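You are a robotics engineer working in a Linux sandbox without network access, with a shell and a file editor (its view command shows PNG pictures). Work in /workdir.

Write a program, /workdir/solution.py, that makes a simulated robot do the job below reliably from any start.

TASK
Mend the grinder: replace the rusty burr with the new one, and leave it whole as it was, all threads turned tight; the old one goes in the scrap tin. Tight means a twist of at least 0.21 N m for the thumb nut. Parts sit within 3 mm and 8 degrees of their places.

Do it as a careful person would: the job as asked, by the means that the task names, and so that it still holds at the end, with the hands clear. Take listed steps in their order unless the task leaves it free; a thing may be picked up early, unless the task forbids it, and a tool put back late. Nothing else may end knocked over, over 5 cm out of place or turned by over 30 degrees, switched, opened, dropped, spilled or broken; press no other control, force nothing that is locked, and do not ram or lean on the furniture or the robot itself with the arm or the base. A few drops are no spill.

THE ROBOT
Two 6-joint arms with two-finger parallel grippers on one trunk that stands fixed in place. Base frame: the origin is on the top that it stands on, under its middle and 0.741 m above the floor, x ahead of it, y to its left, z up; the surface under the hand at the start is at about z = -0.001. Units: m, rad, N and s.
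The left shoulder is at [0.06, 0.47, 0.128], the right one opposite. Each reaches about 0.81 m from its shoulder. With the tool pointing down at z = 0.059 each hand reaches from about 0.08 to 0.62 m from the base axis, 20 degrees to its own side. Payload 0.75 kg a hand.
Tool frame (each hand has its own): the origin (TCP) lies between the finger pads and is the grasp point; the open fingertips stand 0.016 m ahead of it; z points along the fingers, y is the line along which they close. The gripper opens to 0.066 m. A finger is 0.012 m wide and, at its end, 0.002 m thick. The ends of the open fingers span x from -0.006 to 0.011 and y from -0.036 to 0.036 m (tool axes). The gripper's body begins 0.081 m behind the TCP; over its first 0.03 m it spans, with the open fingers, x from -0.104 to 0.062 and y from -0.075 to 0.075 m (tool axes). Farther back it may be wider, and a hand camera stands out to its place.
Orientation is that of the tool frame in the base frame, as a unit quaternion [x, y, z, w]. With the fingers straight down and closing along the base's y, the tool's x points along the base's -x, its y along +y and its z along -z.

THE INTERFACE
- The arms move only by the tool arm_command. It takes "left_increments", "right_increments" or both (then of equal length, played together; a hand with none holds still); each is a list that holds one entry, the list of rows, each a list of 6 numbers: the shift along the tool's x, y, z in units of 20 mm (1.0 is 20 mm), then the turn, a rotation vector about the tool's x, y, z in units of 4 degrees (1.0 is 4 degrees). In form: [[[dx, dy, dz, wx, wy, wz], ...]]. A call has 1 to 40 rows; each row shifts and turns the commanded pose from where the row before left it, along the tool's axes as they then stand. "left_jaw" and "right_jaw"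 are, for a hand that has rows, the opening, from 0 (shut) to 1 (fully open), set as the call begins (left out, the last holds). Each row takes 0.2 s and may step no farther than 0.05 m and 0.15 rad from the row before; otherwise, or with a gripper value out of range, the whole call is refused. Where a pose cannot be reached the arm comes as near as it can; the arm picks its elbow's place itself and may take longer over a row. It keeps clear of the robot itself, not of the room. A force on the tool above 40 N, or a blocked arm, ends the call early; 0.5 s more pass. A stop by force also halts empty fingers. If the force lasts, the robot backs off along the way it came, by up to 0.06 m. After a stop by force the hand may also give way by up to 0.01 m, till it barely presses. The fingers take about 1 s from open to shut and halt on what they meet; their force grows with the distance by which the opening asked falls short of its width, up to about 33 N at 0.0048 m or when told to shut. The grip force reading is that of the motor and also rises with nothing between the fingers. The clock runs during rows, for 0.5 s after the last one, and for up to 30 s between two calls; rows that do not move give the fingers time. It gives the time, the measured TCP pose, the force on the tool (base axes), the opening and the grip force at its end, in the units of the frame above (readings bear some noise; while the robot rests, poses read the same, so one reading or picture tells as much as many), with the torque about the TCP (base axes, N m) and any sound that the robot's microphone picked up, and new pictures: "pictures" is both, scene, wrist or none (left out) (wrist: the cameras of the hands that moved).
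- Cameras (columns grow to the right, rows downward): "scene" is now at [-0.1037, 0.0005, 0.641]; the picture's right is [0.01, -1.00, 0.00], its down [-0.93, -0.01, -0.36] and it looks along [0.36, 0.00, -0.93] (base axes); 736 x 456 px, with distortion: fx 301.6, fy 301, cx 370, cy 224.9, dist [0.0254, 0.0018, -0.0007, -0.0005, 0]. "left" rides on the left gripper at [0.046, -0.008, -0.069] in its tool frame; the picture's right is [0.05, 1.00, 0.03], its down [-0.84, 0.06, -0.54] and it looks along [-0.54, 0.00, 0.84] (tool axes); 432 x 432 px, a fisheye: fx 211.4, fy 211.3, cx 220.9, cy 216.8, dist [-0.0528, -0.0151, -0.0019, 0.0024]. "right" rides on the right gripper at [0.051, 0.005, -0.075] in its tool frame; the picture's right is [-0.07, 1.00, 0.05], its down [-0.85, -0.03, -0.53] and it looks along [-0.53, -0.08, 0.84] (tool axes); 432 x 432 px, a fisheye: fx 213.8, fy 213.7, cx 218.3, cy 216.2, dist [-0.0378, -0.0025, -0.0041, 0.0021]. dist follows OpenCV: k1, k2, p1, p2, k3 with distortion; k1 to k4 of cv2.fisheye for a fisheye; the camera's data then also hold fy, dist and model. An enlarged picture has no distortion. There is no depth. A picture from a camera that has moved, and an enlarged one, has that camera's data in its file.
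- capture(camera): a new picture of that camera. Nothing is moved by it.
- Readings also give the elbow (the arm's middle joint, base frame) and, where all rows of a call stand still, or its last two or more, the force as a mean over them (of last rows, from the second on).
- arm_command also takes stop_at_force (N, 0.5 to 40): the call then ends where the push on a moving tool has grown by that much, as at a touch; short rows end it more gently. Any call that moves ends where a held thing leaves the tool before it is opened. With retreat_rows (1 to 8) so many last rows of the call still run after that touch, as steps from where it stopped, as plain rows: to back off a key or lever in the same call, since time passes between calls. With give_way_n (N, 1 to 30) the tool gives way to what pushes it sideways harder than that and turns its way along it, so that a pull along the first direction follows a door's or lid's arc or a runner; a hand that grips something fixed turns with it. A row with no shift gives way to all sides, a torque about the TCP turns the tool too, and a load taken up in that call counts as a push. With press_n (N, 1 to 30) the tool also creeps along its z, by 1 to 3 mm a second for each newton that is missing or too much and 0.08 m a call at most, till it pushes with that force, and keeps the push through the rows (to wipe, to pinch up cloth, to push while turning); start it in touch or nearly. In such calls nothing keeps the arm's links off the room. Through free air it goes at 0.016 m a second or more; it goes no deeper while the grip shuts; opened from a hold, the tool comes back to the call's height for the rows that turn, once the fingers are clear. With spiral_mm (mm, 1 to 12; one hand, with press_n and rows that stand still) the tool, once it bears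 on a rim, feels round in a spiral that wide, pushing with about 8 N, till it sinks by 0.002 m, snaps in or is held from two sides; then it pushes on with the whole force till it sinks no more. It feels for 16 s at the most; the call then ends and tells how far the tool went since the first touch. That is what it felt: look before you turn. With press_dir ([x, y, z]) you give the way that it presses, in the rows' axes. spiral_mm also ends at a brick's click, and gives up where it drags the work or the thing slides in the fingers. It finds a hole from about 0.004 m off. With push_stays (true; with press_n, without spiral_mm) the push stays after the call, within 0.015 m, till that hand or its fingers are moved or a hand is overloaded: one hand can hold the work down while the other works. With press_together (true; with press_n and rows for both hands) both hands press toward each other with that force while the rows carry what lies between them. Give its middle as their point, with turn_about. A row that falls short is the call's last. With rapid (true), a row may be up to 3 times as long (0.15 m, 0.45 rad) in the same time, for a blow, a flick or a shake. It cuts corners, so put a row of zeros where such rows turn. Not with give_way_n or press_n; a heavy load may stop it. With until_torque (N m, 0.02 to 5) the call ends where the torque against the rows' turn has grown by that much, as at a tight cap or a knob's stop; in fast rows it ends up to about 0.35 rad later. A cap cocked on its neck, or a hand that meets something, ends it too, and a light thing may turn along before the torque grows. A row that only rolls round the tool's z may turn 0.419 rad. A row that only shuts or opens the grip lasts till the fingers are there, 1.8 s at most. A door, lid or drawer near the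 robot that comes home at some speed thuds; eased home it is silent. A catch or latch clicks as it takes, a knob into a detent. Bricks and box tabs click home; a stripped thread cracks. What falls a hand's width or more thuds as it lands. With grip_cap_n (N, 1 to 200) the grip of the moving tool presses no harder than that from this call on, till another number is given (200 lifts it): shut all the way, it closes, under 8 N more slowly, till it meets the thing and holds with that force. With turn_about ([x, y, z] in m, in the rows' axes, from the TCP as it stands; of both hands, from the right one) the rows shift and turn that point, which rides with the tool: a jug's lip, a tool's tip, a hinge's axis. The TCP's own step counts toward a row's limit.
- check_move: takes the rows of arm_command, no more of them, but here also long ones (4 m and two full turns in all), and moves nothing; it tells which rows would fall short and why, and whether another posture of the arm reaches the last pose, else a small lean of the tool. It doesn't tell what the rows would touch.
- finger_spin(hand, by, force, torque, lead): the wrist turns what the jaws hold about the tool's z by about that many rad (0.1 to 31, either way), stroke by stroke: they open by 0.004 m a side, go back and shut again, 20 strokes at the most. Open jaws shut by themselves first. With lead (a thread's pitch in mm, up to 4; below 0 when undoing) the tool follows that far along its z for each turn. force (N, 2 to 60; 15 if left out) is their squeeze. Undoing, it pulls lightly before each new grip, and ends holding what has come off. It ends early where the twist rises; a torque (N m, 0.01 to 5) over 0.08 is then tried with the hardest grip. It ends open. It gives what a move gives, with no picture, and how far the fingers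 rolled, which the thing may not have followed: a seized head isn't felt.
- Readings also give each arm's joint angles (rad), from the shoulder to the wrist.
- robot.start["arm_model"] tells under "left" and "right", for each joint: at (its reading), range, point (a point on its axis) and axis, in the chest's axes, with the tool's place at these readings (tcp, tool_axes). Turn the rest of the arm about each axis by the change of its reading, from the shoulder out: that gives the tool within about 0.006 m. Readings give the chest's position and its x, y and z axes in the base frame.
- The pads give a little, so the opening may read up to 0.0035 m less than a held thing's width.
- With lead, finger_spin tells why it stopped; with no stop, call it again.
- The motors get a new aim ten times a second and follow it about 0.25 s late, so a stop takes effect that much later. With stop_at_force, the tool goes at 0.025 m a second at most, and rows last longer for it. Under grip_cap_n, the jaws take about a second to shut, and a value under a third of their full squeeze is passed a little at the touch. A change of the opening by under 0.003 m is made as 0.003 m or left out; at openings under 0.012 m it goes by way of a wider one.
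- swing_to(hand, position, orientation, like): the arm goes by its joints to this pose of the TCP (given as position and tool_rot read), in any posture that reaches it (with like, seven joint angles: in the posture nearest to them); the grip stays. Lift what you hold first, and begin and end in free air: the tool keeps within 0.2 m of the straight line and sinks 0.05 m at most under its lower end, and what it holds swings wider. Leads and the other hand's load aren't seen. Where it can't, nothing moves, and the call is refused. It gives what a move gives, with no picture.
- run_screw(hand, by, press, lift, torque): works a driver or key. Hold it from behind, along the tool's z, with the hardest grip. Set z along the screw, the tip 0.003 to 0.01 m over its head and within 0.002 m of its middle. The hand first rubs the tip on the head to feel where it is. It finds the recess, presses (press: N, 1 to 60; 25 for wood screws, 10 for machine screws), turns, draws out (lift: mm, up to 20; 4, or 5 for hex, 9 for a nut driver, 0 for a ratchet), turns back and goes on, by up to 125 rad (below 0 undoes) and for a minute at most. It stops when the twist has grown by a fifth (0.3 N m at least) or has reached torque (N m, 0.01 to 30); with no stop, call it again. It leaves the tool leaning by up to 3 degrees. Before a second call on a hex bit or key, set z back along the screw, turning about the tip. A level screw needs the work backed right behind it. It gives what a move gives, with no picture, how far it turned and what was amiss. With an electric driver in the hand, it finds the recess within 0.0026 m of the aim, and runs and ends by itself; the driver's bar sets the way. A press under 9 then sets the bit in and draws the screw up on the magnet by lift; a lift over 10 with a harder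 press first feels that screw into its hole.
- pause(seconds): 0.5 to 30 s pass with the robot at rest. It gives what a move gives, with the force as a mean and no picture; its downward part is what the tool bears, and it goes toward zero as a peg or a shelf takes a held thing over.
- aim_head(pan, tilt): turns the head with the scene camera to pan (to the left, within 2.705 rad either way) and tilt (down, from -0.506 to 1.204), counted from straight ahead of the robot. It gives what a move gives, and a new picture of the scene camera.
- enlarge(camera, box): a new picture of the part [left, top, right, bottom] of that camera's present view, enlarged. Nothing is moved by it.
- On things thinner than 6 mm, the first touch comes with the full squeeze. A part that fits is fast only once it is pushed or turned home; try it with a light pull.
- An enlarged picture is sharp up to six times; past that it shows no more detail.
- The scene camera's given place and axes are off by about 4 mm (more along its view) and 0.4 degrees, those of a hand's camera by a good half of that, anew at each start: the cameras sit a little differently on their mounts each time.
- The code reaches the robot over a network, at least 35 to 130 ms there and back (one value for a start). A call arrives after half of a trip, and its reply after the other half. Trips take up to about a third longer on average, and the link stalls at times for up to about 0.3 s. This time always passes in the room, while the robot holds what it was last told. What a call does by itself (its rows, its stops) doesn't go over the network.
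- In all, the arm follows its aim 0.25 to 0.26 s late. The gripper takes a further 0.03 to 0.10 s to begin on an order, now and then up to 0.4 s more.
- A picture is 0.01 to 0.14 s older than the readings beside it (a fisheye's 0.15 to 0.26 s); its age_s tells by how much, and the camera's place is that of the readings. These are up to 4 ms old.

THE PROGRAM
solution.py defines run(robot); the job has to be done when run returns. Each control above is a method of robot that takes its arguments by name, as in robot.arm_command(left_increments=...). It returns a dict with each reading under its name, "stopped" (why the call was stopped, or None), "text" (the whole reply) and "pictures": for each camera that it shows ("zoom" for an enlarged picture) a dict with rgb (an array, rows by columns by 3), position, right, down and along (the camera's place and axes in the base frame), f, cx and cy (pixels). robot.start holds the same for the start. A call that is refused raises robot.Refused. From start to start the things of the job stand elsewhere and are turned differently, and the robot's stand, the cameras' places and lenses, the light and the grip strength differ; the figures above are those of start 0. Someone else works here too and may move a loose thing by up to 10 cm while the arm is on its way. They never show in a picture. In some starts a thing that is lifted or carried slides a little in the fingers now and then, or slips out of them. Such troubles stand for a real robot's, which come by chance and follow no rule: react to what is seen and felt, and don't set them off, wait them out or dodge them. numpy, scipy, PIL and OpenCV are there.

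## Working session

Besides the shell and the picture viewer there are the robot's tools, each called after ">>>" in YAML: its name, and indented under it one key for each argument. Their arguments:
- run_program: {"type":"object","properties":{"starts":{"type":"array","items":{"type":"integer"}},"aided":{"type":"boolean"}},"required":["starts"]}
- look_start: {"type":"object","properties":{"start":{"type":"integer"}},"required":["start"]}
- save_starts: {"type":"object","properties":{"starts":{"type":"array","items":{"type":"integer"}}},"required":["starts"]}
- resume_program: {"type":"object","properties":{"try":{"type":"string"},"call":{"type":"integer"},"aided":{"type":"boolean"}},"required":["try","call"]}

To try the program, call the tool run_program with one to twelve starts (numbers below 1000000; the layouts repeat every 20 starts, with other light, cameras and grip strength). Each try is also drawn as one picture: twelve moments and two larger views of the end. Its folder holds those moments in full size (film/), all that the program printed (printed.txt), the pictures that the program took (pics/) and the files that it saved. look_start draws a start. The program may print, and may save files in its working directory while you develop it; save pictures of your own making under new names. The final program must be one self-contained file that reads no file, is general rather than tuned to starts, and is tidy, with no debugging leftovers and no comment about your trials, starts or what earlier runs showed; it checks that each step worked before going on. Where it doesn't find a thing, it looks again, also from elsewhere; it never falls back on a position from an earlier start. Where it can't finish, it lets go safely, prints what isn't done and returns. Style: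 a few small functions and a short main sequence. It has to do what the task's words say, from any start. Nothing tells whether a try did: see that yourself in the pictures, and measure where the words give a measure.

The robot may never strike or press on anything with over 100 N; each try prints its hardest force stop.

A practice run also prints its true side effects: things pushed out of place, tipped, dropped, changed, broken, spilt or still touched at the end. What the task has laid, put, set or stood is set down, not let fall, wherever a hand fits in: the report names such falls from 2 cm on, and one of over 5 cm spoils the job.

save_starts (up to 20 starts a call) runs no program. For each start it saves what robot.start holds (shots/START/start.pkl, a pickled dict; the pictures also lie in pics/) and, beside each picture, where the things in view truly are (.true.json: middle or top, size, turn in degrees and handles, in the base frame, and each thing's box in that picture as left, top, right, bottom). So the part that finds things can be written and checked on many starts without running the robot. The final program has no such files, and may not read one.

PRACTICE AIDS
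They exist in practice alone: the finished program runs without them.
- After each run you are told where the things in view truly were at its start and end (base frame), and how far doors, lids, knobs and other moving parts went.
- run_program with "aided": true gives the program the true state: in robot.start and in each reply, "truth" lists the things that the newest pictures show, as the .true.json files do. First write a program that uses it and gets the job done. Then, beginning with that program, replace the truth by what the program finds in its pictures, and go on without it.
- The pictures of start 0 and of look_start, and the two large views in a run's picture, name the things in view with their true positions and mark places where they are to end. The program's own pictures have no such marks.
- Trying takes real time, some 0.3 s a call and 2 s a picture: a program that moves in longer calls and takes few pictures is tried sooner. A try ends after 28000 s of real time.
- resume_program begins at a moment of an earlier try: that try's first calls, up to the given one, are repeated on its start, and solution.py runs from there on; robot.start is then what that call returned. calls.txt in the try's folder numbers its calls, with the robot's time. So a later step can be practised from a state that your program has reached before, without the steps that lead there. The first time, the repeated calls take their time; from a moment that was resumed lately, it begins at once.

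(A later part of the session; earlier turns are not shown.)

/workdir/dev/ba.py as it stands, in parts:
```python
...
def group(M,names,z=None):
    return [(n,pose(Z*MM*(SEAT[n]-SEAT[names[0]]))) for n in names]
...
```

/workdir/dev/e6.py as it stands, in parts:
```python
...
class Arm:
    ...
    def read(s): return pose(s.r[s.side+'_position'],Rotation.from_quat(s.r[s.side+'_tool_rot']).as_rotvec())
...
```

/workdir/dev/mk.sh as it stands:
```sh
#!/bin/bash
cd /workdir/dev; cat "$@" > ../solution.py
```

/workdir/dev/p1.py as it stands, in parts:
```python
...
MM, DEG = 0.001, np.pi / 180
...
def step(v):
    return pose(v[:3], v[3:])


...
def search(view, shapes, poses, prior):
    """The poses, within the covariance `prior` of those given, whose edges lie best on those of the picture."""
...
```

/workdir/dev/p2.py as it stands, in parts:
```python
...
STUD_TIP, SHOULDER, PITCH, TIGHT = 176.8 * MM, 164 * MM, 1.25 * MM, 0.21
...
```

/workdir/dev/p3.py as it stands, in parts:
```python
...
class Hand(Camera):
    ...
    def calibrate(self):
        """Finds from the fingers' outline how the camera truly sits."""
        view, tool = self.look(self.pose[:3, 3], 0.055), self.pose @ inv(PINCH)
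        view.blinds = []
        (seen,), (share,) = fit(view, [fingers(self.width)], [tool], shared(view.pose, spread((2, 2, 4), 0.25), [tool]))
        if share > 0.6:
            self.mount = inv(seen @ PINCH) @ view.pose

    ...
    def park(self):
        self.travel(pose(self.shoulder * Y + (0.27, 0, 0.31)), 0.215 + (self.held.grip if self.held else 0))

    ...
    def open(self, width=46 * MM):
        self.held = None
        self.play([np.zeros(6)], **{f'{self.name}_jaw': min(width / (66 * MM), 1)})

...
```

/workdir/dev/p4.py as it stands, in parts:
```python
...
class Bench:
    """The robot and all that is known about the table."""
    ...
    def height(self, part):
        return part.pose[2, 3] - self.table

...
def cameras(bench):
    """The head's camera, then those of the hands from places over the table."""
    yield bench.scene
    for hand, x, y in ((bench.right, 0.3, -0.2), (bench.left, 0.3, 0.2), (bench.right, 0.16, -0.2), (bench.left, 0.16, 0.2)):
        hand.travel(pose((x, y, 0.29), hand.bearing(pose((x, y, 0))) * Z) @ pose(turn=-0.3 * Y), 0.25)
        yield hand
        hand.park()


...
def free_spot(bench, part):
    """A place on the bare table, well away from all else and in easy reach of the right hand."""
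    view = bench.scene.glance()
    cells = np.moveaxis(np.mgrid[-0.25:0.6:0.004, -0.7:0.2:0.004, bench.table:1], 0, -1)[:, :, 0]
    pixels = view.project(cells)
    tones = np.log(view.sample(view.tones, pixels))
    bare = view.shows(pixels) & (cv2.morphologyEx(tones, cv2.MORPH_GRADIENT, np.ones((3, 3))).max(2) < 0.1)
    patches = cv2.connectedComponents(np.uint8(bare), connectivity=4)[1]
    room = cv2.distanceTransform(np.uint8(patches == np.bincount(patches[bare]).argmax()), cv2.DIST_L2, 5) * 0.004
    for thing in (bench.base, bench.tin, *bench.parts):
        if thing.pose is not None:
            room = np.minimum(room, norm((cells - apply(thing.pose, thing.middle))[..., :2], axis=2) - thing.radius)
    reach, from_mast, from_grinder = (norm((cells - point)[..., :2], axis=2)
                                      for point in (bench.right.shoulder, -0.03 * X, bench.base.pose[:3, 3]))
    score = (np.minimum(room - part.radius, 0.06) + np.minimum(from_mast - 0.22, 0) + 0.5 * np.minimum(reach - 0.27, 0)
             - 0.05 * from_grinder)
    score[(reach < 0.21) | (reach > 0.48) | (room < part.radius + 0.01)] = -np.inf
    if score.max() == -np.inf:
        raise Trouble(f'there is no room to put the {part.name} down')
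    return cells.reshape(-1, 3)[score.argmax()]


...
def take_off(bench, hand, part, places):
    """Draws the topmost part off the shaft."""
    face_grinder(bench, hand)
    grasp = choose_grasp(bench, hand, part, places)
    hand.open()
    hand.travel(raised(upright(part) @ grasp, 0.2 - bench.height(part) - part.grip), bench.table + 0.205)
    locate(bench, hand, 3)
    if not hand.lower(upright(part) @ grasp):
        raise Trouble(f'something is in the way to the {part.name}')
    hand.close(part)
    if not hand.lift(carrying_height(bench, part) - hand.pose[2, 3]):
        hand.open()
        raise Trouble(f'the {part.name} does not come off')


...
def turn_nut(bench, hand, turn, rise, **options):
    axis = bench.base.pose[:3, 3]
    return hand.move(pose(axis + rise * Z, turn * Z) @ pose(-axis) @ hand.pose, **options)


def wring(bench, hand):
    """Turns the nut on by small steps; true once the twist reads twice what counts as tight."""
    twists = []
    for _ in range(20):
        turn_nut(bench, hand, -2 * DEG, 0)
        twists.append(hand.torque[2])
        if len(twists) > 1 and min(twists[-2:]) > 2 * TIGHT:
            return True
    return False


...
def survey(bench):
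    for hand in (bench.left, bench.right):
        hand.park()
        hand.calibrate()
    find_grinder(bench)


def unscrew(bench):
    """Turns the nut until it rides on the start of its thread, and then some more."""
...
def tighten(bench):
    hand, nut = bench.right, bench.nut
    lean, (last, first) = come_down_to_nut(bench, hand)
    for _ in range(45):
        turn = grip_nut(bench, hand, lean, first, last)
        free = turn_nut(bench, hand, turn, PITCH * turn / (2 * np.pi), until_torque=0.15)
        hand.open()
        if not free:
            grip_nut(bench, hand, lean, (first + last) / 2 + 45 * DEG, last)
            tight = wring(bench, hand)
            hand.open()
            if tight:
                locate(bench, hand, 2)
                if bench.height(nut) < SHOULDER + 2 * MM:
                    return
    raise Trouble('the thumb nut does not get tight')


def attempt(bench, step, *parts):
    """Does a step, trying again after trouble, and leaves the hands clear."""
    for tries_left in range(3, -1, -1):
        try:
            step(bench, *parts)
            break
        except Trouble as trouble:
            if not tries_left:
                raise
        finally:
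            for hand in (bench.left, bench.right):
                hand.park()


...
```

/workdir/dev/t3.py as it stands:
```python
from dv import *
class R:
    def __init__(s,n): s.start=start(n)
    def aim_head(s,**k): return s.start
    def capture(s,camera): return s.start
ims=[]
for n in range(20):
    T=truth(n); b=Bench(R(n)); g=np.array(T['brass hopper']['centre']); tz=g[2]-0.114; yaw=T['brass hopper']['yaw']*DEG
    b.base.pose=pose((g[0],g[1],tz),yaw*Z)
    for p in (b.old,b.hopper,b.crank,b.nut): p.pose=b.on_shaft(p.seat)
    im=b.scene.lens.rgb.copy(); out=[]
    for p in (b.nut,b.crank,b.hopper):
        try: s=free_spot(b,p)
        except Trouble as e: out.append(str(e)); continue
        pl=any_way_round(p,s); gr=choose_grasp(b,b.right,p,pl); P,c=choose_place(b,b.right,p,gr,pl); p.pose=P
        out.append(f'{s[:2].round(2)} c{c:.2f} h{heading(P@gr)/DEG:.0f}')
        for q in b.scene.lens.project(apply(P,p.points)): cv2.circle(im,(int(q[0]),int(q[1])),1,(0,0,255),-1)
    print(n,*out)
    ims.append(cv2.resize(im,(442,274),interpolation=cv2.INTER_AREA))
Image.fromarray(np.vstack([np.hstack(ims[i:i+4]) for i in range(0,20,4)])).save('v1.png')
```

View /workdir/dev/v1.png

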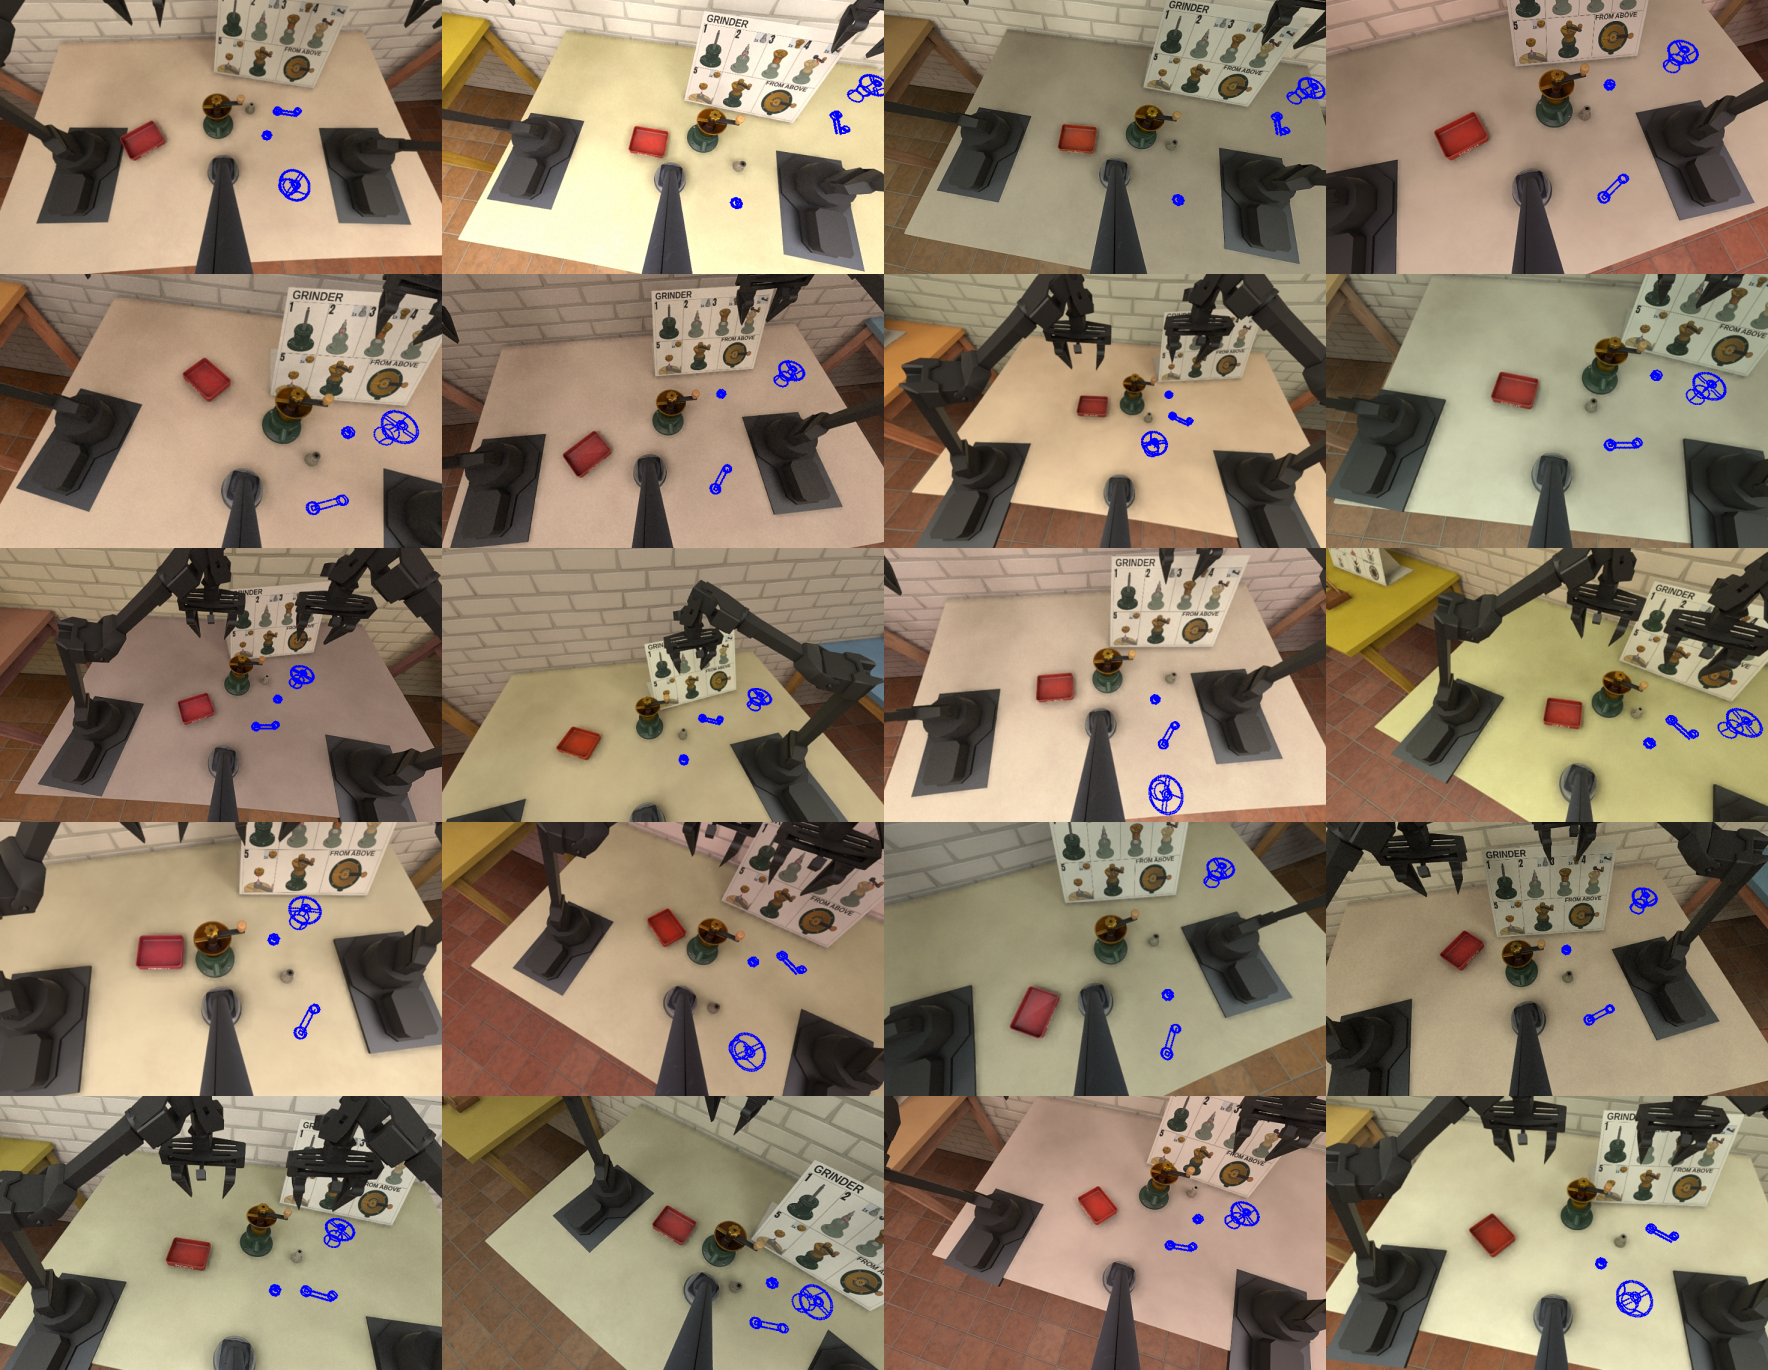

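```bash
cd /workdir/dev; sed -i 's/np.minimum(room - part.radius, 0.06)/np.minimum(room - part.radius, 0.055)/; s/- 0.05 \* from_grinder)/- 0.1 * from_grinder)/' p4.py; python3 t3.py; ./mk.sh p1.py p2.py p3.py p4.py log.py
```

```text
0 [ 0.13 -0.16] c0.21 h158 [ 0.22 -0.24] c0.01 h60 [-0.04 -0.22] c0.01 h115
1 [-0.04 -0.22] c0.01 h117 [ 0.31 -0.57] c0.00 h-20 [-0.14 -0.19] c0.02 h135
2 [ 0.04 -0.21] c0.06 h117 [-0.08 -0.22] c0.00 h120 [ 0.27 -0.32] c0.00 h35
3 [ 0.06 -0.2 ] c0.02 h98 [-0.06 -0.22] c0.01 h120 [ 0.28 -0.35] c0.02 h35
4 [ 0.23 -0.25] c0.33 h-3 [ 0.02 -0.21] c0.00 h100 [ 0.26 -0.35] c0.01 h35
5 [ 0.05 -0.21] c0.06 h117 [-0.08 -0.22] c0.00 h120 [ 0.27 -0.32] c0.00 h35
6 [ 0.43 -0.22] c0.01 h37 [ 0.31 -0.25] c0.04 h60 [ 0.17 -0.12] c0.01 h75
7 [ 0.37 -0.28] c0.20 h17 [ 0.14 -0.21] c0.01 h80 [ 0.33 -0.4 ] c0.00 h15
8 [ 0.27 -0.18] c0.01 h58 [ 0.15 -0.14] c0.01 h80 [ 0.39 -0.27] c0.01 h35
9 [ 0.16 -0.16] c0.07 h98 [ 0.29 -0.32] c0.01 h40 [ 0.32 -0.55] c0.02 h-25
10 [ 0.08 -0.2 ] c0.08 h117 [-0.05 -0.22] c0.01 h120 [-0.19 -0.15] c0.02 h135
11 [ 0.22 -0.17] c0.20 h117 [ 0.31 -0.25] c0.01 h40 [ 0.1  -0.18] c0.02 h75
12 [ 0.18 -0.18] c0.33 h17 [-0.06 -0.22] c0.01 h120 [ 0.24 -0.27] c0.02 h55
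13 [ 0.24 -0.17] c0.25 h17 [ 0.31 -0.27] c0.00 h40 [ 0.13 -0.22] c0.00 h75
14 [-0.04 -0.22] c0.01 h117 [-0.16 -0.18] c0.02 h120 [ 0.32 -0.55] c0.02 h-25
15 [ 0.21 -0.2 ] c0.11 h37 [-0.04 -0.22] c0.03 h100 [ 0.32 -0.54] c0.01 h-20
16 [ 0.22 -0.13] c0.02 h58 [ 0.44 -0.28] c0.02 h20 [ 0.23 -0.26] c0.01 h55
17 [ 0.17 -0.14] c0.08 h98 [ 0.06 -0.2 ] c0.02 h100 [ 0.18 -0.24] c0.03 h55
18 [ 0.31 -0.21] c0.19 h-23 [ 0.17 -0.16] c0.02 h80 [ 0.35 -0.33] c0.03 h35
19 [ 0.17 -0.12] c0.01 h77 [ 0.3  -0.33] c0.02 h40 [ 0.07 -0.2 ] c0.02 h95
```

>>> run_program:
  starts: [2]
  aided: true

```text
start 2: the program ran to its end; ended at 900 s after 634 calls; force stops 0; side effects: none; picture: runs/015_start2/film.png
truly, at the start (base frame, m): new burr middle [0.142, -0.187, 0.021], turned 61.0 degrees; brass hopper middle [0.168, -0.074, 0.113], turned -89.0 degrees; grinder handle middle [0.168, -0.107, 0.17], turned -89.0 degrees; thumb nut middle [0.168, -0.074, 0.172], turned -89.0 degrees; rusty burr middle [0.168, -0.074, 0.096], turned -89.0 degrees; scrap tin top [0.103, 0.155, 0.003], turned -85.0 degrees; leaflet middle [0.468, -0.273, 0.131], turned -93.0 degrees
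truly, at the end (base frame, m): new burr middle [0.168, -0.074, 0.096], turned 91.0 degrees; brass hopper middle [0.167, -0.073, 0.113], turned -90.0 degrees; grinder handle middle [0.167, -0.107, 0.17], turned -91.0 degrees; thumb nut middle [0.168, -0.074, 0.172], turned -159.0 degrees; rusty burr middle [0.098, 0.151, 0.025], turned -103.0 degrees; scrap tin top [0.103, 0.155, 0.003], turned -85.0 degrees; leaflet middle [0.468, -0.273, 0.131], turned -93.0 degrees
[c295] the new burr is no longer where it was
real 868s cpu 56s
```

View /workdir/runs/015_start2/film.png

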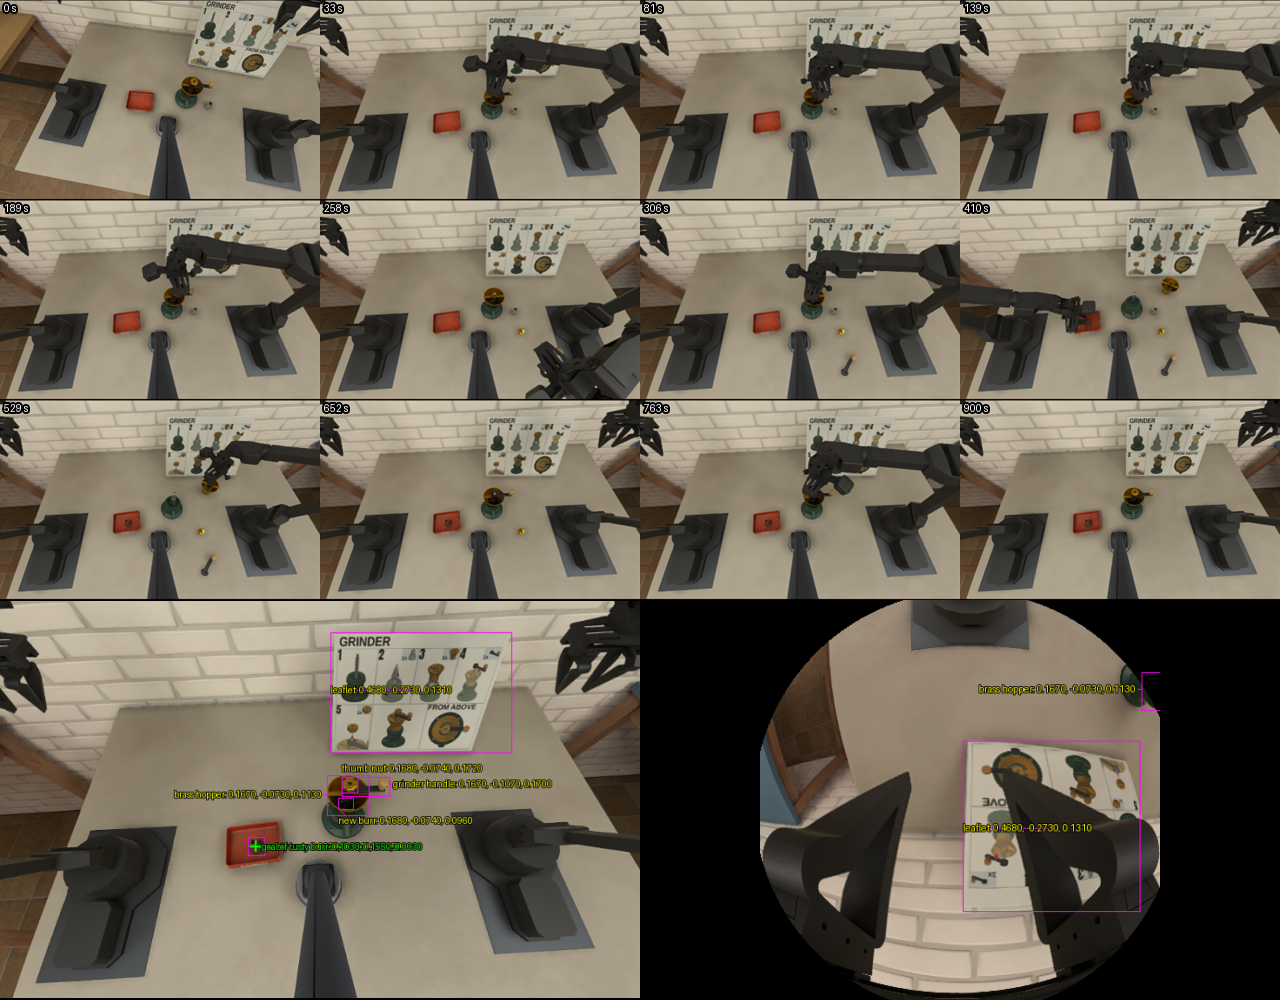

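```bash
cd /workdir; cat > dev/lg.py <<'E'
import sys,re,glob
run=sys.argv[1]; a=int(sys.argv[2]); b=int(sys.argv[3]); pat=sys.argv[4] if len(sys.argv)>4 else ''
f=glob.glob(f'/workdir/runs/{run}*/dev.log')[0]; c=0
for l in open(f):
    m=re.search(r'\bc(\d+)',l)
    if m and 'TRUE' not in l: c=int(m.group(1))
    if a<=c<=b and ('TRUE' not in l or pat=='TRUE') and (pat=='TRUE' or re.search(pat,l)):
        l=l.strip().replace('play<','').replace('fit_grinder<','')
        if l.startswith('FIT'):
            parts=re.findall(r'(\S+) (\d\.\d\d) (\([^)]*\))',l)
            l=' '.join(l.split()[:3])+' '+' '.join(f'{n} {q}'+(p if i in (0,len(parts)-1) else '') for i,(n,q,p) in enumerate(parts))
        else: l=re.sub(r'\) [HP]\(',lambda m:m.group(0),l)
        if len(sys.argv)>5: l=re.sub(r' \([^)]*\) (?=[HP]\()',' ',l)
        print(l[:210])
E
python3 dev/lg.py 015 225 400 'FIT|TROUBLE|feel|close|open'
```

```text
FIT42 c226 sight<set_down<lay_aside hopper 0.97(0.1,-3.1,-0.3|h0.3 t-1.6,0.1)
FIT43 c231 sight<find<scrap tin 0.73(1.3,0.5,-0.0|h5.1 t0.7,-0.1)
FIT44 c231 sight<find<scrap tin 0.54(0.8,1.6,-0.0|h-21.2 t-0.1,-0.1)
FIT45 c231 sight<find<scrap tin 0.29(-19.8,-8.8,0.1|h32.9 t-0.0,-0.3)
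FIT46 c231 sight<find<scrap tin 0.58(-15.6,11.1,0.1|h5.0 t0.7,-0.7)
FIT47 c231 sight<find<scrap tin 0.31(-16.3,16.2,0.1|h-26.2 t-0.0,-0.2)
FIT48 c231 sight<find<scrap tin 0.45(-3.9,-0.3,-0.1|h25.5 t0.0,-0.2)
FIT49 c235 locate<face_grinder base 0.88(-2.3,-19.9,0.9|h-1.7 t-3.6,-1.0) burr 0.74(-3.5,-15.2,0.6|h-1.9 t-3.6,-1.0)
c236 t371 l open<take_off (158.6,-24.7,232.2|h-78.0 t3.6,-16.9) H(-51.0,-8.4,231.0|h10.6 t3.6,-16.9) F[-2 11 -5] M0.04 w46.0
FIT50 c239 locate<take_off base 0.89(0.6,1.9,0.9|h0.1 t0.1,-0.1) burr 0.91(0.5,1.7,0.9|h0.0 t0.1,-0.1)
c249 t385 l close<take_off (169.8,-73.9,109.2|h-73.9 t-0.1,-19.4) H(-1.5,1.6,108.0|h14.7 t-0.1,-19.4) F[ 1 -2  4] M-0.01 w19.9
FIT51 c256 see_held<fetch<scrap burr 0.78(1.2,2.5,0.2|h1.1 t0.4,-1.2)
FIT52 c260 sight<scrap<attempt tin 0.79(-4.8,2.3,-5.7|h1.2 t-0.0,-0.2)
FIT53 c262 see_held<set_down<scrap burr 0.81(-0.1,0.1,0.0|h0.1 t0.0,0.0)
c276 t416 l open<set_down (100.4,151.3,34.7|h-86.2 t-0.0,-17.8) H(-228.3,-62.3,33.5|h2.4 t-0.0,-17.8) F[0 0 3] M-0.05 w46.0
FIT54 c279 sight<set_down<scrap burr 0.78(0.4,-2.1,-0.2|h-0.2 t0.4,0.2)
FIT55 c285 sight<find<fetch burr 0.95(-2.2,-0.3,0.1|h-8.9 t0.0,0.5)
FIT56 c285 sight<find<fetch burr 0.80(-2.0,0.9,0.1|h0.8 t0.3,0.4)
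FIT57 c285 sight<find<fetch burr 0.84(-1.3,1.8,0.1|h5.9 t0.5,0.0)
FIT58 c286 sight<find<fetch burr 0.72(-0.1,0.0,-0.0|h-3.6 t0.0,0.1)
FIT59 c286 sight<find<fetch burr 0.73(-0.1,0.1,-0.1|h-6.1 t0.1,0.0)
FIT60 c286 sight<find<fetch burr 0.83(-0.0,0.1,-0.0|h1.0 t0.1,-0.0)
c287 t430 r open<pick_up (270.1,-470.0,311.6|h-0.0 t-0.2,-0.3) H(396.9,92.3,310.4|h88.6 t-0.2,-0.3) F[-2 -1 -3] M0.07 w46.0
FIT61 c291 sight<look<pick_up burr 0.80(0.9,-0.8,-3.5|h0.1 t0.6,-0.2)
FIT62 c291 sight<look<pick_up burr 0.55(-0.6,-1.0,-2.7|h0.2 t0.3,-0.1)
FIT63 c295 sight<look<pick_up burr 0.05(2.4,4.9,3.2|h1.1 t-0.2,0.1)
TROUBLE c295 the new burr is no longer where it was
FIT64 c300 sight<find<fetch burr 0.00(0.0,0.0,0.0|h-0.0 t0.0,-0.0)
FIT65 c302 sight<find<fetch burr 0.74(0.6,-0.4,-0.1|h-4.6 t0.0,0.1)
FIT66 c302 sight<find<fetch burr 0.75(0.3,-0.6,-0.1|h-3.8 t0.0,0.0)
FIT67 c302 sight<find<fetch burr 0.87(-0.1,-0.7,-0.1|h1.6 t0.1,-0.0)
c303 t453 r open<pick_up (271.0,-470.7,310.2|h-0.2 t0.0,0.1) H(397.6,93.2,308.9|h88.4 t0.0,0.1) F[-5 -1 -6] M0.03 w46.0
FIT68 c307 sight<look<pick_up burr 0.94(-0.2,2.5,0.7|h0.1 t0.5,-0.1)
FIT69 c307 sight<look<pick_up burr 0.75(1.6,1.9,0.7|h0.0 t0.3,-0.4)
FIT70 c311 sight<look<pick_up burr 0.86(-0.5,-1.4,0.6|h-0.2 t0.4,-0.2)
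c318 t471 r close<pick_up (135.4,-268.3,36.5|h16.3 t-0.5,0.2) H(192.0,-37.5,35.3|h104.9 t-0.5,0.2) F[2 4 5] M-0.01 w20.3
FIT71 c321 see_held<fetch<mount burr 0.92(0.0,-0.2,0.5|h-0.0 t0.1,-0.1)
FIT72 c326 locate<put_on base 0.89(-0.8,-1.6,0.8|h0.1 t-0.2,0.2)
FIT73 c329 see_held<put_on<mount burr 0.89(-0.0,0.0,-0.0|h-0.1 t0.0,0.0)
c355 t508 r open<put_on (169.1,-77.3,109.3|h46.6 t0.7,0.4) H(1.9,0.8,108.1|h135.2 t0.7,0.4) F[0 0 0] M-0.02 w46.4
FIT74 c358 locate<put_on base 0.89(0.7,1.2,-0.5|h0.1 t0.2,-0.1) burr 0.89(-0.5,-1.1,-0.5|h-0.1 t-0.1,0.2)
FIT75 c362 sight<find<fetch hopper 0.94(-0.0,5.4,-1.3|h-0.2 t-0.3,0.1)
c363 t520 r open<pick_up (269.7,-472.0,309.7|h-0.0 t-0.0,0.1) H(398.8,91.9,308.5|h88.6 t-0.0,0.1) F[-5 -2 -5] M0.05 w46.4
FIT76 c367 sight<look<pick_up hopper 0.97(-2.0,-8.3,0.9|h0.1 t-1.3,0.6)
FIT77 c371 sight<look<pick_up hopper 0.98(1.6,1.3,-0.0|h-0.2 t-1.4,0.6)
c378 t536 r close<pick_up (262.6,-279.3,70.3|h35.5 t-0.5,-0.0) H(206.0,89.5,69.1|h124.1 t-0.5,-0.0) F[-1 -2  3] M0.05 w23.0
FIT78 c381 see_held<fetch<mount hopper 0.95(-0.8,-0.2,0.3|h-1.6 t-0.5,0.6)
FIT79 c386 locate<put_on base 0.66(-1.4,-2.2,0.5|h0.0 t-0.3,-0.0) burr 0.00(1.4,1.7,0.5|h0.0 t0.3,0.0)
FIT80 c389 see_held<put_on<mount hopper 0.94(0.0,-0.0,0.0|h-0.1 t-0.0,0.0)
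```

```bash
cd /workdir; python3 dev/lg.py 015 327 356 '.' s | cut -c1-120; echo; python3 dev/lg.py 015 388 505 'put_on|lower|settle|feel' s | grep -v 'pick_up' | grep -v ' H(' | cut -c1-150
```

```text
c327 t483 r move<go P(1.6,0.3,186.2|h-179.7 t0.0,0.7) F[-3 -9 -5] M-0.01 w20.3
c328 t484 r rest<look<see_held P(1.6,0.4,186.2|h-179.7 t0.0,0.7) F[-2 -9 -5] M0.01 w20.3
FIT73 c329 see_held<put_on<mount burr 0.89(-0.0,0.0,-0.0|h-0.1 t0.0,0.0)
c330 t485 r move<settle P(-0.5,-0.5,189.9|h179.7 t0.3,0.2) F[-2 -8 -6] M-0.02 w20.3
c331 t486 r move<lower P(-0.8,0.1,190.4|h179.8 t0.2,0.2) F[-1 -3  0] M-0.03 w20.3
c332 t486 r move<lower P(-1.8,0.1,188.1|h-179.8 t0.1,0.0) F[1 2 3] M0.00 w20.3
c333 t487 r move<lower P(-0.3,-0.3,184.5|h-179.8 t0.2,0.4) F[1 3 3] M0.01 w20.3
c334 t488 r move<lower P(-0.1,-0.4,181.2|h-179.8 t0.3,0.5) F[1 4 3] M0.00 w20.3
c335 t489 r move<lower P(0.5,0.4,181.1|h179.8 t0.1,0.6) F[0 1 1] M0.00 w20.3
c336 t490 r move<lower P(-0.2,0.2,177.7|h179.8 t0.2,0.4) F[0 3 3] M-0.02 w20.3
c337 t491 r move<lower P(0.1,-0.1,175.0|h179.8 t0.2,0.6) F[1 3 2] M0.00 w20.3
c338 t491 r move<lower P(0.6,-0.2,172.5|h-179.8 t0.2,0.6) F[2 4 2] M-0.01 w20.3
c339 t492 r move<lower P(-0.2,0.1,171.7|h-179.8 t0.0,0.5) F[0 3 3] M0.01 w20.3
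c340 t493 r move<lower P(0.3,0.2,169.0|h-179.8 t0.1,0.5) F[1 3 1] M0.00 w20.3
c341 t494 r move<lower P(-0.5,-0.2,167.8|h179.8 t0.2,0.4) F[1 3 3] M0.03 w20.3
c342 t495 r move<lower P(0.0,-0.3,165.1|h179.8 t0.1,0.5) F[1 4 3] M-0.03 w20.3
c343 t495 r move<lower P(0.5,-0.1,161.9|h179.8 t0.1,0.5) F[2 4 2] M0.03 w20.3
c344 t496 r move<lower P(0.1,0.4,160.6|h179.8 t0.2,0.4) F[1 4 2] M0.00 w20.3
c345 t498 r move<lower P(0.3,0.8,138.1|h179.9 t-0.2,0.1) F[0 0 2] M-0.04 w20.3
c346 t499 r move<lower P(0.8,0.7,114.4|h-179.9 t-0.0,0.1) F[ 1 -1  4] M-0.02 w20.3
c347 t501 r move<lower P(0.7,1.2,88.5|h179.8 t-0.1,-0.1) F[ 0 -2  3] M0.03 w20.3
c348 t502 r move<lower P(0.9,0.8,85.6|h179.8 t0.1,0.0) F[ 0 -6  2] M-0.03 w20.3
c349 t502 r move<lower P(1.0,0.9,83.1|h179.9 t0.2,-0.1) F[ 0 -8  5] M-0.03 w20.3
c350 t503 r move<lower P(1.0,0.9,80.0|h179.9 t0.4,-0.1) F[ 1 -5  5] M0.04 w20.3
c351 t504 r move<lower P(0.7,1.0,76.4|h-179.9 t0.6,-0.4) F[ 1 -5  4] M0.00 w20.3
c352 t505 r move<lower P(0.6,1.1,75.9|h-179.9 t0.6,-0.5) F[ 0 -7  6] M0.00 w20.3
c353 t506 r move<lower P(0.6,0.9,74.6|h-179.9 t0.7,-0.6) F[ 2 -6 12] M0.05 w20.3
c354 t506 r move<lower P(0.5,0.6,74.5|h-179.9 t1.0,-0.7) F[ 2 -9 15] M0.11 w20.3
c355 t508 r open<put_on H(1.9,0.8,108.1|h135.2 t0.7,0.4) F[0 0 0] M-0.02 w46.4
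c356 t510 r move<go H(-3.6,-8.2,188.1|h135.4 t0.8,1.5) F[ 0  2 -5] M0.03 w46.4

FIT80 c389 see_held<put_on<mount hopper 0.94(0.0,-0.0,0.0|h-0.1 t-0.0,0.0)
c390 t550 r move<settle P(-1.4,-0.0,190.1|h0.2 t0.0,0.0) F[-2 -7 -7] M-0.02 w23.0
c391 t551 r move<settle P(0.3,-0.1,190.1|h0.2 t-0.0,-0.3) F[-2 -7 -8] M0.03 w23.0
c392 t553 r move<lower P(-2.0,0.7,164.7|h-0.5 t-0.1,-0.4) F[3 8 2] M0.03 w23.0
c393 t554 r move<lower P(0.6,0.5,134.5|h0.0 t-0.1,-0.6) F[ 3 13  0] M0.01 w23.0
c394 t555 r move<lower P(-0.2,0.8,133.6|h0.0 t0.0,-0.4) F[ 3 11  1] M0.01 w23.0
c395 t556 r move<lower P(0.2,0.6,129.8|h0.0 t-0.0,-0.5) F[ 4 13  0] M-0.01 w23.0
c396 t557 r move<lower P(-0.3,-1.2,126.6|h0.0 t-0.4,-0.4) F[ 3 12  1] M-0.02 w23.0
c397 t557 r move<lower P(-0.6,-1.1,124.5|h0.0 t-0.5,-0.3) F[ 3 10  0] M-0.01 w23.0
c398 t558 r move<lower P(-0.7,0.8,124.3|h-0.1 t-0.0,-0.3) F[4 9 0] M0.02 w23.0
c399 t559 r move<lower P(0.8,0.2,121.0|h0.0 t-0.2,-0.5) F[ 4 12  0] M0.00 w23.0
c400 t560 r move<lower P(0.8,0.4,119.7|h0.2 t-0.2,-0.5) F[ 4 11  1] M0.00 w23.0
c401 t561 r move<lower P(0.0,0.5,117.0|h0.2 t-0.0,-0.3) F[ 4 11 -1] M0.04 w23.0
c402 t562 r move<lower P(-0.5,-0.1,115.2|h0.2 t-0.2,-0.1) F[ 3  8 -1] M-0.02 w23.0
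c403 t562 r move<lower P(0.1,-0.9,113.2|h-0.2 t-0.4,-0.2) F[ 3 11  0] M0.02 w23.0
c404 t563 r move<lower P(-0.2,-0.8,112.3|h-0.1 t-0.3,-0.2) F[ 2 10  0] M-0.02 w23.0
c405 t564 r move<lower P(0.0,0.8,110.1|h-0.1 t0.1,-0.2) F[ 3 10  0] M0.05 w23.0
c406 t565 r move<lower P(-0.5,0.7,108.8|h-0.1 t-0.0,-0.1) F[ 3 10  0] M-0.01 w23.0
c407 t565 r move<lower P(-0.4,-1.1,107.0|h0.3 t-0.3,-0.1) F[ 3 11  0] M-0.02 w23.0
c408 t566 r move<lower P(-0.3,-1.2,107.0|h-0.1 t-0.3,-0.1) F[ 1  4 -2] M0.02 w23.0
c409 t567 r move<lower P(0.9,0.9,106.6|h-0.3 t0.2,-0.3) F[2 8 1] M0.00 w23.0
c410 t568 r move<lower P(0.8,1.4,92.4|h0.0 t0.3,0.1) F[2 6 2] M0.01 w23.0
c411 t569 r move<lower P(0.6,1.5,90.6|h-0.1 t0.3,0.2) F[2 4 2] M0.02 w23.0
c412 t570 r move<lower P(0.6,0.9,86.4|h-0.4 t-0.2,0.4) F[2 3 1] M0.00 w23.0
c413 t571 r move<lower P(0.4,1.1,85.9|h0.2 t-0.2,0.6) F[ 2 -1  3] M0.01 w23.0
c414 t571 r move<lower P(0.4,0.7,83.5|h0.2 t-0.5,0.6) F[2 0 2] M-0.01 w23.0
c415 t572 r move<lower P(0.1,0.9,80.1|h-0.4 t-0.4,0.9) F[2 1 1] M0.00 w23.0
c416 t573 r move<lower P(0.3,0.8,79.3|h0.1 t-0.5,0.9) F[ 2 -2  3] M0.02 w23.0
c417 t574 r move<lower P(-0.1,0.1,77.5|h0.1 t-0.7,1.1) F[ 3 -2  3] M0.05 w23.0
c418 t574 r move<lower P(0.1,0.4,75.8|h0.1 t-0.7,1.1) F[ 2 -3  3] M0.05 w23.0
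c419 t575 r move<lower P(0.0,0.5,74.6|h-0.2 t-0.6,1.0) F[ 2 -3  6] M-0.03 w23.0
c420 t576 r move<lower P(-0.1,0.6,74.5|h-0.2 t-0.5,1.0) F[ 4 -2 13] M0.00 w23.0
FIT81 c424 locate<put_on base 0.89(1.3,2.1,-0.5|h-0.0 t0.3,-0.1) burr 0.88 hopper 0.97(0.5,1.7,-0.3|h-0.6 t0.4,-0.3)
FIT86 c452 locate<put_on base 0.88(-0.5,-1.7,0.6|h-0.1 t-0.2,0.1) burr 0.65 hopper 0.93(-0.9,-1.5,0.8|h0.1 t-0.2,-0.2)
FIT87 c455 see_held<put_on<mount crank 0.88(0.2,-0.0,0.0|h-0.2 t0.1,-0.6)
c456 t625 r move<settle P(-0.3,0.1,190.8|h-0.3 t0.1,-0.8) F[-3 -9 -4] M0.04 w26.5
c457 t626 r move<lower P(-1.7,0.3,190.4|h0.2 t0.1,-0.6) F[-1 -2  0] M0.00 w26.5
c458 t627 r move<lower P(-1.4,0.2,187.9|h0.2 t0.1,-0.6) F[0 3 4] M0.00 w26.5
c459 t628 r move<lower P(0.0,-0.2,185.4|h-0.4 t-0.0,-1.0) F[0 1 2] M0.00 w26.5
c460 t629 r move<lower P(0.2,-0.3,182.4|h0.0 t-0.1,-1.2) F[0 1 3] M-0.01 w26.5
c461 t629 r move<lower P(0.2,-0.1,180.3|h0.0 t-0.1,-1.2) F[0 2 3] M0.06 w26.5
c462 t630 r move<lower P(0.0,-0.2,178.7|h0.0 t-0.1,-1.2) F[1 1 4] M0.00 w26.5
c463 t631 r move<lower P(-0.4,0.2,174.4|h0.0 t0.0,-1.1) F[1 3 3] M-0.01 w26.5
c464 t632 r move<lower P(-0.6,0.3,174.2|h0.0 t0.1,-1.0) F[-1 -2  2] M-0.01 w26.5
c465 t632 r move<lower P(0.4,0.5,171.7|h0.0 t0.0,-1.2) F[1 2 4] M0.03 w26.5
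c466 t633 r move<lower P(0.4,0.4,169.9|h0.0 t0.0,-1.2) F[1 1 3] M0.06 w26.5
c467 t634 r move<lower P(-0.3,0.4,168.4|h-0.1 t0.0,-1.1) F[0 0 3] M0.01 w26.5
c468 t635 r move<lower P(-0.2,0.2,166.8|h-0.1 t0.0,-1.1) F[0 1 4] M0.05 w26.5
c469 t636 r move<lower P(-0.1,-0.3,165.3|h0.2 t-0.1,-1.1) F[1 0 2] M0.03 w26.5
c470 t636 r move<lower P(0.2,0.0,163.8|h0.2 t-0.1,-1.1) F[2 1 3] M-0.03 w26.5
c471 t637 r move<lower P(0.4,0.1,161.4|h-0.1 t-0.1,-1.2) F[1 1 3] M0.01 w26.5
c472 t638 r move<lower P(0.4,0.4,159.9|h-0.2 t-0.2,-1.1) F[1 2 5] M-0.02 w26.5
c473 t639 r move<lower P(0.5,0.6,155.9|h-0.1 t-0.1,-1.2) F[1 1 3] M0.01 w26.5
c474 t640 r move<lower P(0.7,0.3,154.7|h0.2 t-0.4,-1.1) F[ 0 -4  2] M0.04 w26.5
c475 t640 r move<lower P(0.8,0.4,154.6|h0.3 t-0.4,-1.1) F[ 1 -2  5] M0.05 w26.5
c476 t641 r move<lower P(0.5,0.6,152.4|h0.2 t-0.6,-0.8) F[ 1 -1 12] M0.08 w26.5
c477 t642 r move<lower P(0.5,0.7,152.4|h-0.1 t-0.4,-0.4) F[ 1 -2 14] M0.14 w26.5
FIT88 c481 locate<put_on base 0.81(0.7,1.3,-0.2|h0.2 t0.2,-0.4) burr 0.91 hopper 0.97 crank 0.86(-0.3,0.6,-0.1|h0.4 t-0.0,7.5)
```

```bash
cd /workdir; python3 dev/lg.py 015 525 634 'FIT|turn_nut|close|TROUBLE' s | cut -c1-200
```

```text
FIT95 c539 locate<put_on base 0.87(1.0,0.9,-0.2|h-0.0 t0.1,-0.3) burr 0.82 hopper 0.95 crank 0.79 nut 0.91(0.2,0.8,-0.5|h0.6 t-0.3,-0.1)
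FIT96 c546 locate<face_grinder base 0.80(-1.8,-0.6,0.1|h0.2 t0.0,0.3) burr 0.80 hopper 0.97 crank 0.84 nut 0.87(-1.0,-0.5,-0.2|h-0.1 t-0.3,0.1)
FIT97 c550 locate<come_down_to_nut base 0.87(1.1,1.0,0.4|h-0.1 t0.1,-0.1) burr 0.86 hopper 0.95 crank 0.85 nut 0.87(0.9,0.7,0.9|h-0.1 t-0.2,0.0)
FIT98 c560 locate<grip_nut base 0.93(-1.1,2.3,-0.2|h0.0 t0.4,0.2) burr 0.85 hopper 0.94 crank 0.78 nut 0.92(-0.3,1.2,0.0|h-0.5 t0.6,1.0)
c564 t746 r close<grip_nut H(0.5,-0.1,182.1|h-68.3 t0.5,-0.3) F[-1 -5  1] M0.04 w28.1
c565 t754 r move<turn_nut P(-0.2,-0.7,171.2|h74.1 t0.1,1.1) F[ -3 -10  -1] M0.04 w28.1
FIT99 c569 locate<grip_nut base 0.86(-0.2,-0.1,-0.2|h0.0 t0.0,0.1) burr 0.67 hopper 0.92 crank 0.79 nut 0.90(0.0,-0.3,-0.2|h-0.7 t0.9,-0.0)
c572 t765 r close<grip_nut H(1.3,-0.8,180.5|h-38.9 t-0.0,-0.9) F[0 1 0] M0.01 w28.1
c573 t773 r move<turn_nut P(-0.2,-0.2,170.4|h118.9 t1.0,-0.2) F[-2 -4 -4] M0.10 w28.1
FIT100 c577 locate<grip_nut base 0.88(-0.1,0.3,0.4|h0.1 t0.1,-0.0) burr 0.77 hopper 0.92 crank 0.79 nut 0.92(0.1,-0.1,0.1|h0.4 t0.4,-0.7)
c580 t784 r close<grip_nut H(-0.3,0.7,182.1|h-38.1 t-0.2,-0.3) F[ 0 -1  0] M0.02 w28.1
c581 t792 r move<turn_nut P(0.4,-0.4,169.1|h164.1 t0.5,-0.4) F[-1 -6 -2] M0.04 w28.1
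FIT101 c585 locate<grip_nut base 0.93(0.1,-0.0,-0.3|h0.0 t-0.0,-0.0) burr 0.82 hopper 0.94 crank 0.83 nut 0.90(-0.1,-0.1,-0.3|h0.2 t-0.0,-0.9)
c587 t802 r close<grip_nut H(-0.1,0.3,178.7|h-38.4 t0.8,-0.3) F[2 6 0] M0.03 w28.1
c588 t811 r move<turn_nut P(-0.0,-0.3,168.2|h-151.2 t-0.1,-1.2) F[ 0 -3 -6] M0.03 w28.1
FIT102 c592 locate<grip_nut base 0.88(-0.3,0.2,-0.2|h0.0 t0.0,0.1) burr 0.70 hopper 0.92 crank 0.83 nut 0.92(-0.2,-0.2,-0.4|h0.1 t-0.6,-0.7)
c595 t821 r close<grip_nut H(0.3,0.1,178.5|h-38.5 t0.0,0.0) F[0 1 0] M0.01 w28.1
c596 t830 r move<turn_nut P(0.3,-0.2,167.0|h-106.0 t-0.4,-0.4) F[0 2 1] M0.03 w28.1
FIT103 c600 locate<grip_nut base 0.91(0.6,0.2,0.2|h-0.0 t-0.0,-0.1) burr 0.63 hopper 0.91 crank 0.78 nut 0.88(-0.4,0.3,0.1|h-0.2 t-0.7,0.4)
c604 t841 r close<grip_nut H(-0.7,-0.0,178.7|h-39.0 t-0.2,0.1) F[-2 -3  0] M-0.02 w28.1
c605 t849 r move<turn_nut P(-0.5,-0.2,166.0|h-61.1 t-0.8,0.4) F[ 0 -1  1] M0.08 w28.1
FIT104 c609 locate<grip_nut base 0.92(-0.7,-0.2,-0.2|h0.0 t-0.0,0.1) burr 0.82 hopper 0.94 crank 0.84 nut 0.88(-0.0,-0.3,-0.4|h-0.0 t-0.6,0.9)
c611 t859 r close<grip_nut H(-0.1,0.4,175.0|h-38.7 t0.3,-0.0) F[ 3 10  1] M-0.02 w28.1
c612 t868 r move<turn_nut P(-0.0,-0.7,164.9|h-16.0 t-0.5,0.7) F[ 0 -1 -4] M0.07 w28.1
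FIT105 c616 locate<grip_nut base 0.91(0.3,0.1,0.1|h0.0 t0.1,-0.1) burr 0.60 hopper 0.94 crank 0.79 nut 0.90(0.3,0.1,-0.0|h0.2 t0.3,0.8)
c618 t878 r close<grip_nut H(-0.7,0.4,175.8|h-38.2 t0.1,-0.1) F[1 2 0] M-0.01 w28.1
c619 t880 r move<turn_nut P(0.9,-0.0,164.7|h-69.2 t0.4,0.7) F[-1 -1  0] M-0.46 w28.1 stopped in row 9 (right hand): the torque grew by the amount asked; th
FIT106 c623 locate<grip_nut base 0.88(2.5,-1.1,-0.1|h-0.0 t-0.2,-0.5) burr 0.56 hopper 0.95 crank 0.78 nut 0.92(0.9,0.9,-0.5|h0.1 t0.6,-0.2)
c625 t888 r close<grip_nut H(-0.8,-0.2,174.8|h178.6 t0.2,-0.4) F[0 1 3] M0.05 w28.1
c626 t889 r move<turn_nut P(0.1,0.1,164.4|h-69.2 t0.4,0.3) F[2 4 2] M0.31 w28.1
c627 t890 r move<turn_nut P(-0.0,0.0,164.4|h-70.0 t0.5,0.4) F[3 6 4] M0.48 w28.1
c628 t890 r move<turn_nut P(-0.0,0.0,164.3|h-71.4 t0.4,0.3) F[2 3 1] M0.59 w28.1
FIT107 c631 locate<tighten base 0.83(-0.1,-1.0,0.0|h-0.3 t-0.2,-0.0) burr 0.71 hopper 0.92 crank 0.80 nut 0.91(0.2,-0.2,-0.0|h0.9 t-0.1,-0.3)
```

```bash
cd /workdir/dev; python3 - <<'E'
s=open('p4.py').read()
s=s.replace('''    for _ in range(20):
        turn_nut(bench, hand, -2 * DEG, 0)''','''    for _ in range(40):
        turn_nut(bench, hand, -DEG, 0)''')
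s=s.replace('''        free = turn_nut(bench, hand, turn, PITCH * turn / (2 * np.pi), until_torque=0.15)
''','''        pace = 0.4 if bench.height(nut) < SHOULDER + 2 * PITCH else 1
        free = turn_nut(bench, hand, turn, PITCH * turn / (2 * np.pi), pace=pace, until_torque=0.15)
''')
a=s.index('def attempt(')
s=s[:a]+'''def clear(bench):
    for hand in (bench.left, bench.right):
        hand.park()


def attempt(bench, step, *parts):
    """Does a step, starting over after trouble."""
    for _ in range(4):
        try:
            clear(bench)
            return step(bench, *parts)
        except Trouble as trouble:
            last = trouble
    raise last


def run(robot):
    bench = Bench(robot)
    attempt(bench, survey)
    for part in (bench.nut, bench.crank, bench.hopper):
        attempt(bench, lay_aside, part)
    attempt(bench, scrap, bench.old)
    for part in (bench.new, bench.hopper, bench.crank, bench.nut):
        attempt(bench, mount, part)
    attempt(bench, tighten)
    clear(bench)
'''
s=s.replace('''        hand.park()
        hand.calibrate()''','''        hand.calibrate()''')
s=s.replace('''    """Draws the topmost part off the shaft."""
''','''    """Draws the topmost part off the shaft."""
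    if part is bench.nut:
        unscrew(bench)
''')
open('p4.py','w').write(s)
E
./mk.sh p1.py p2.py p3.py p4.py log.py
```

```text
(no output)
```

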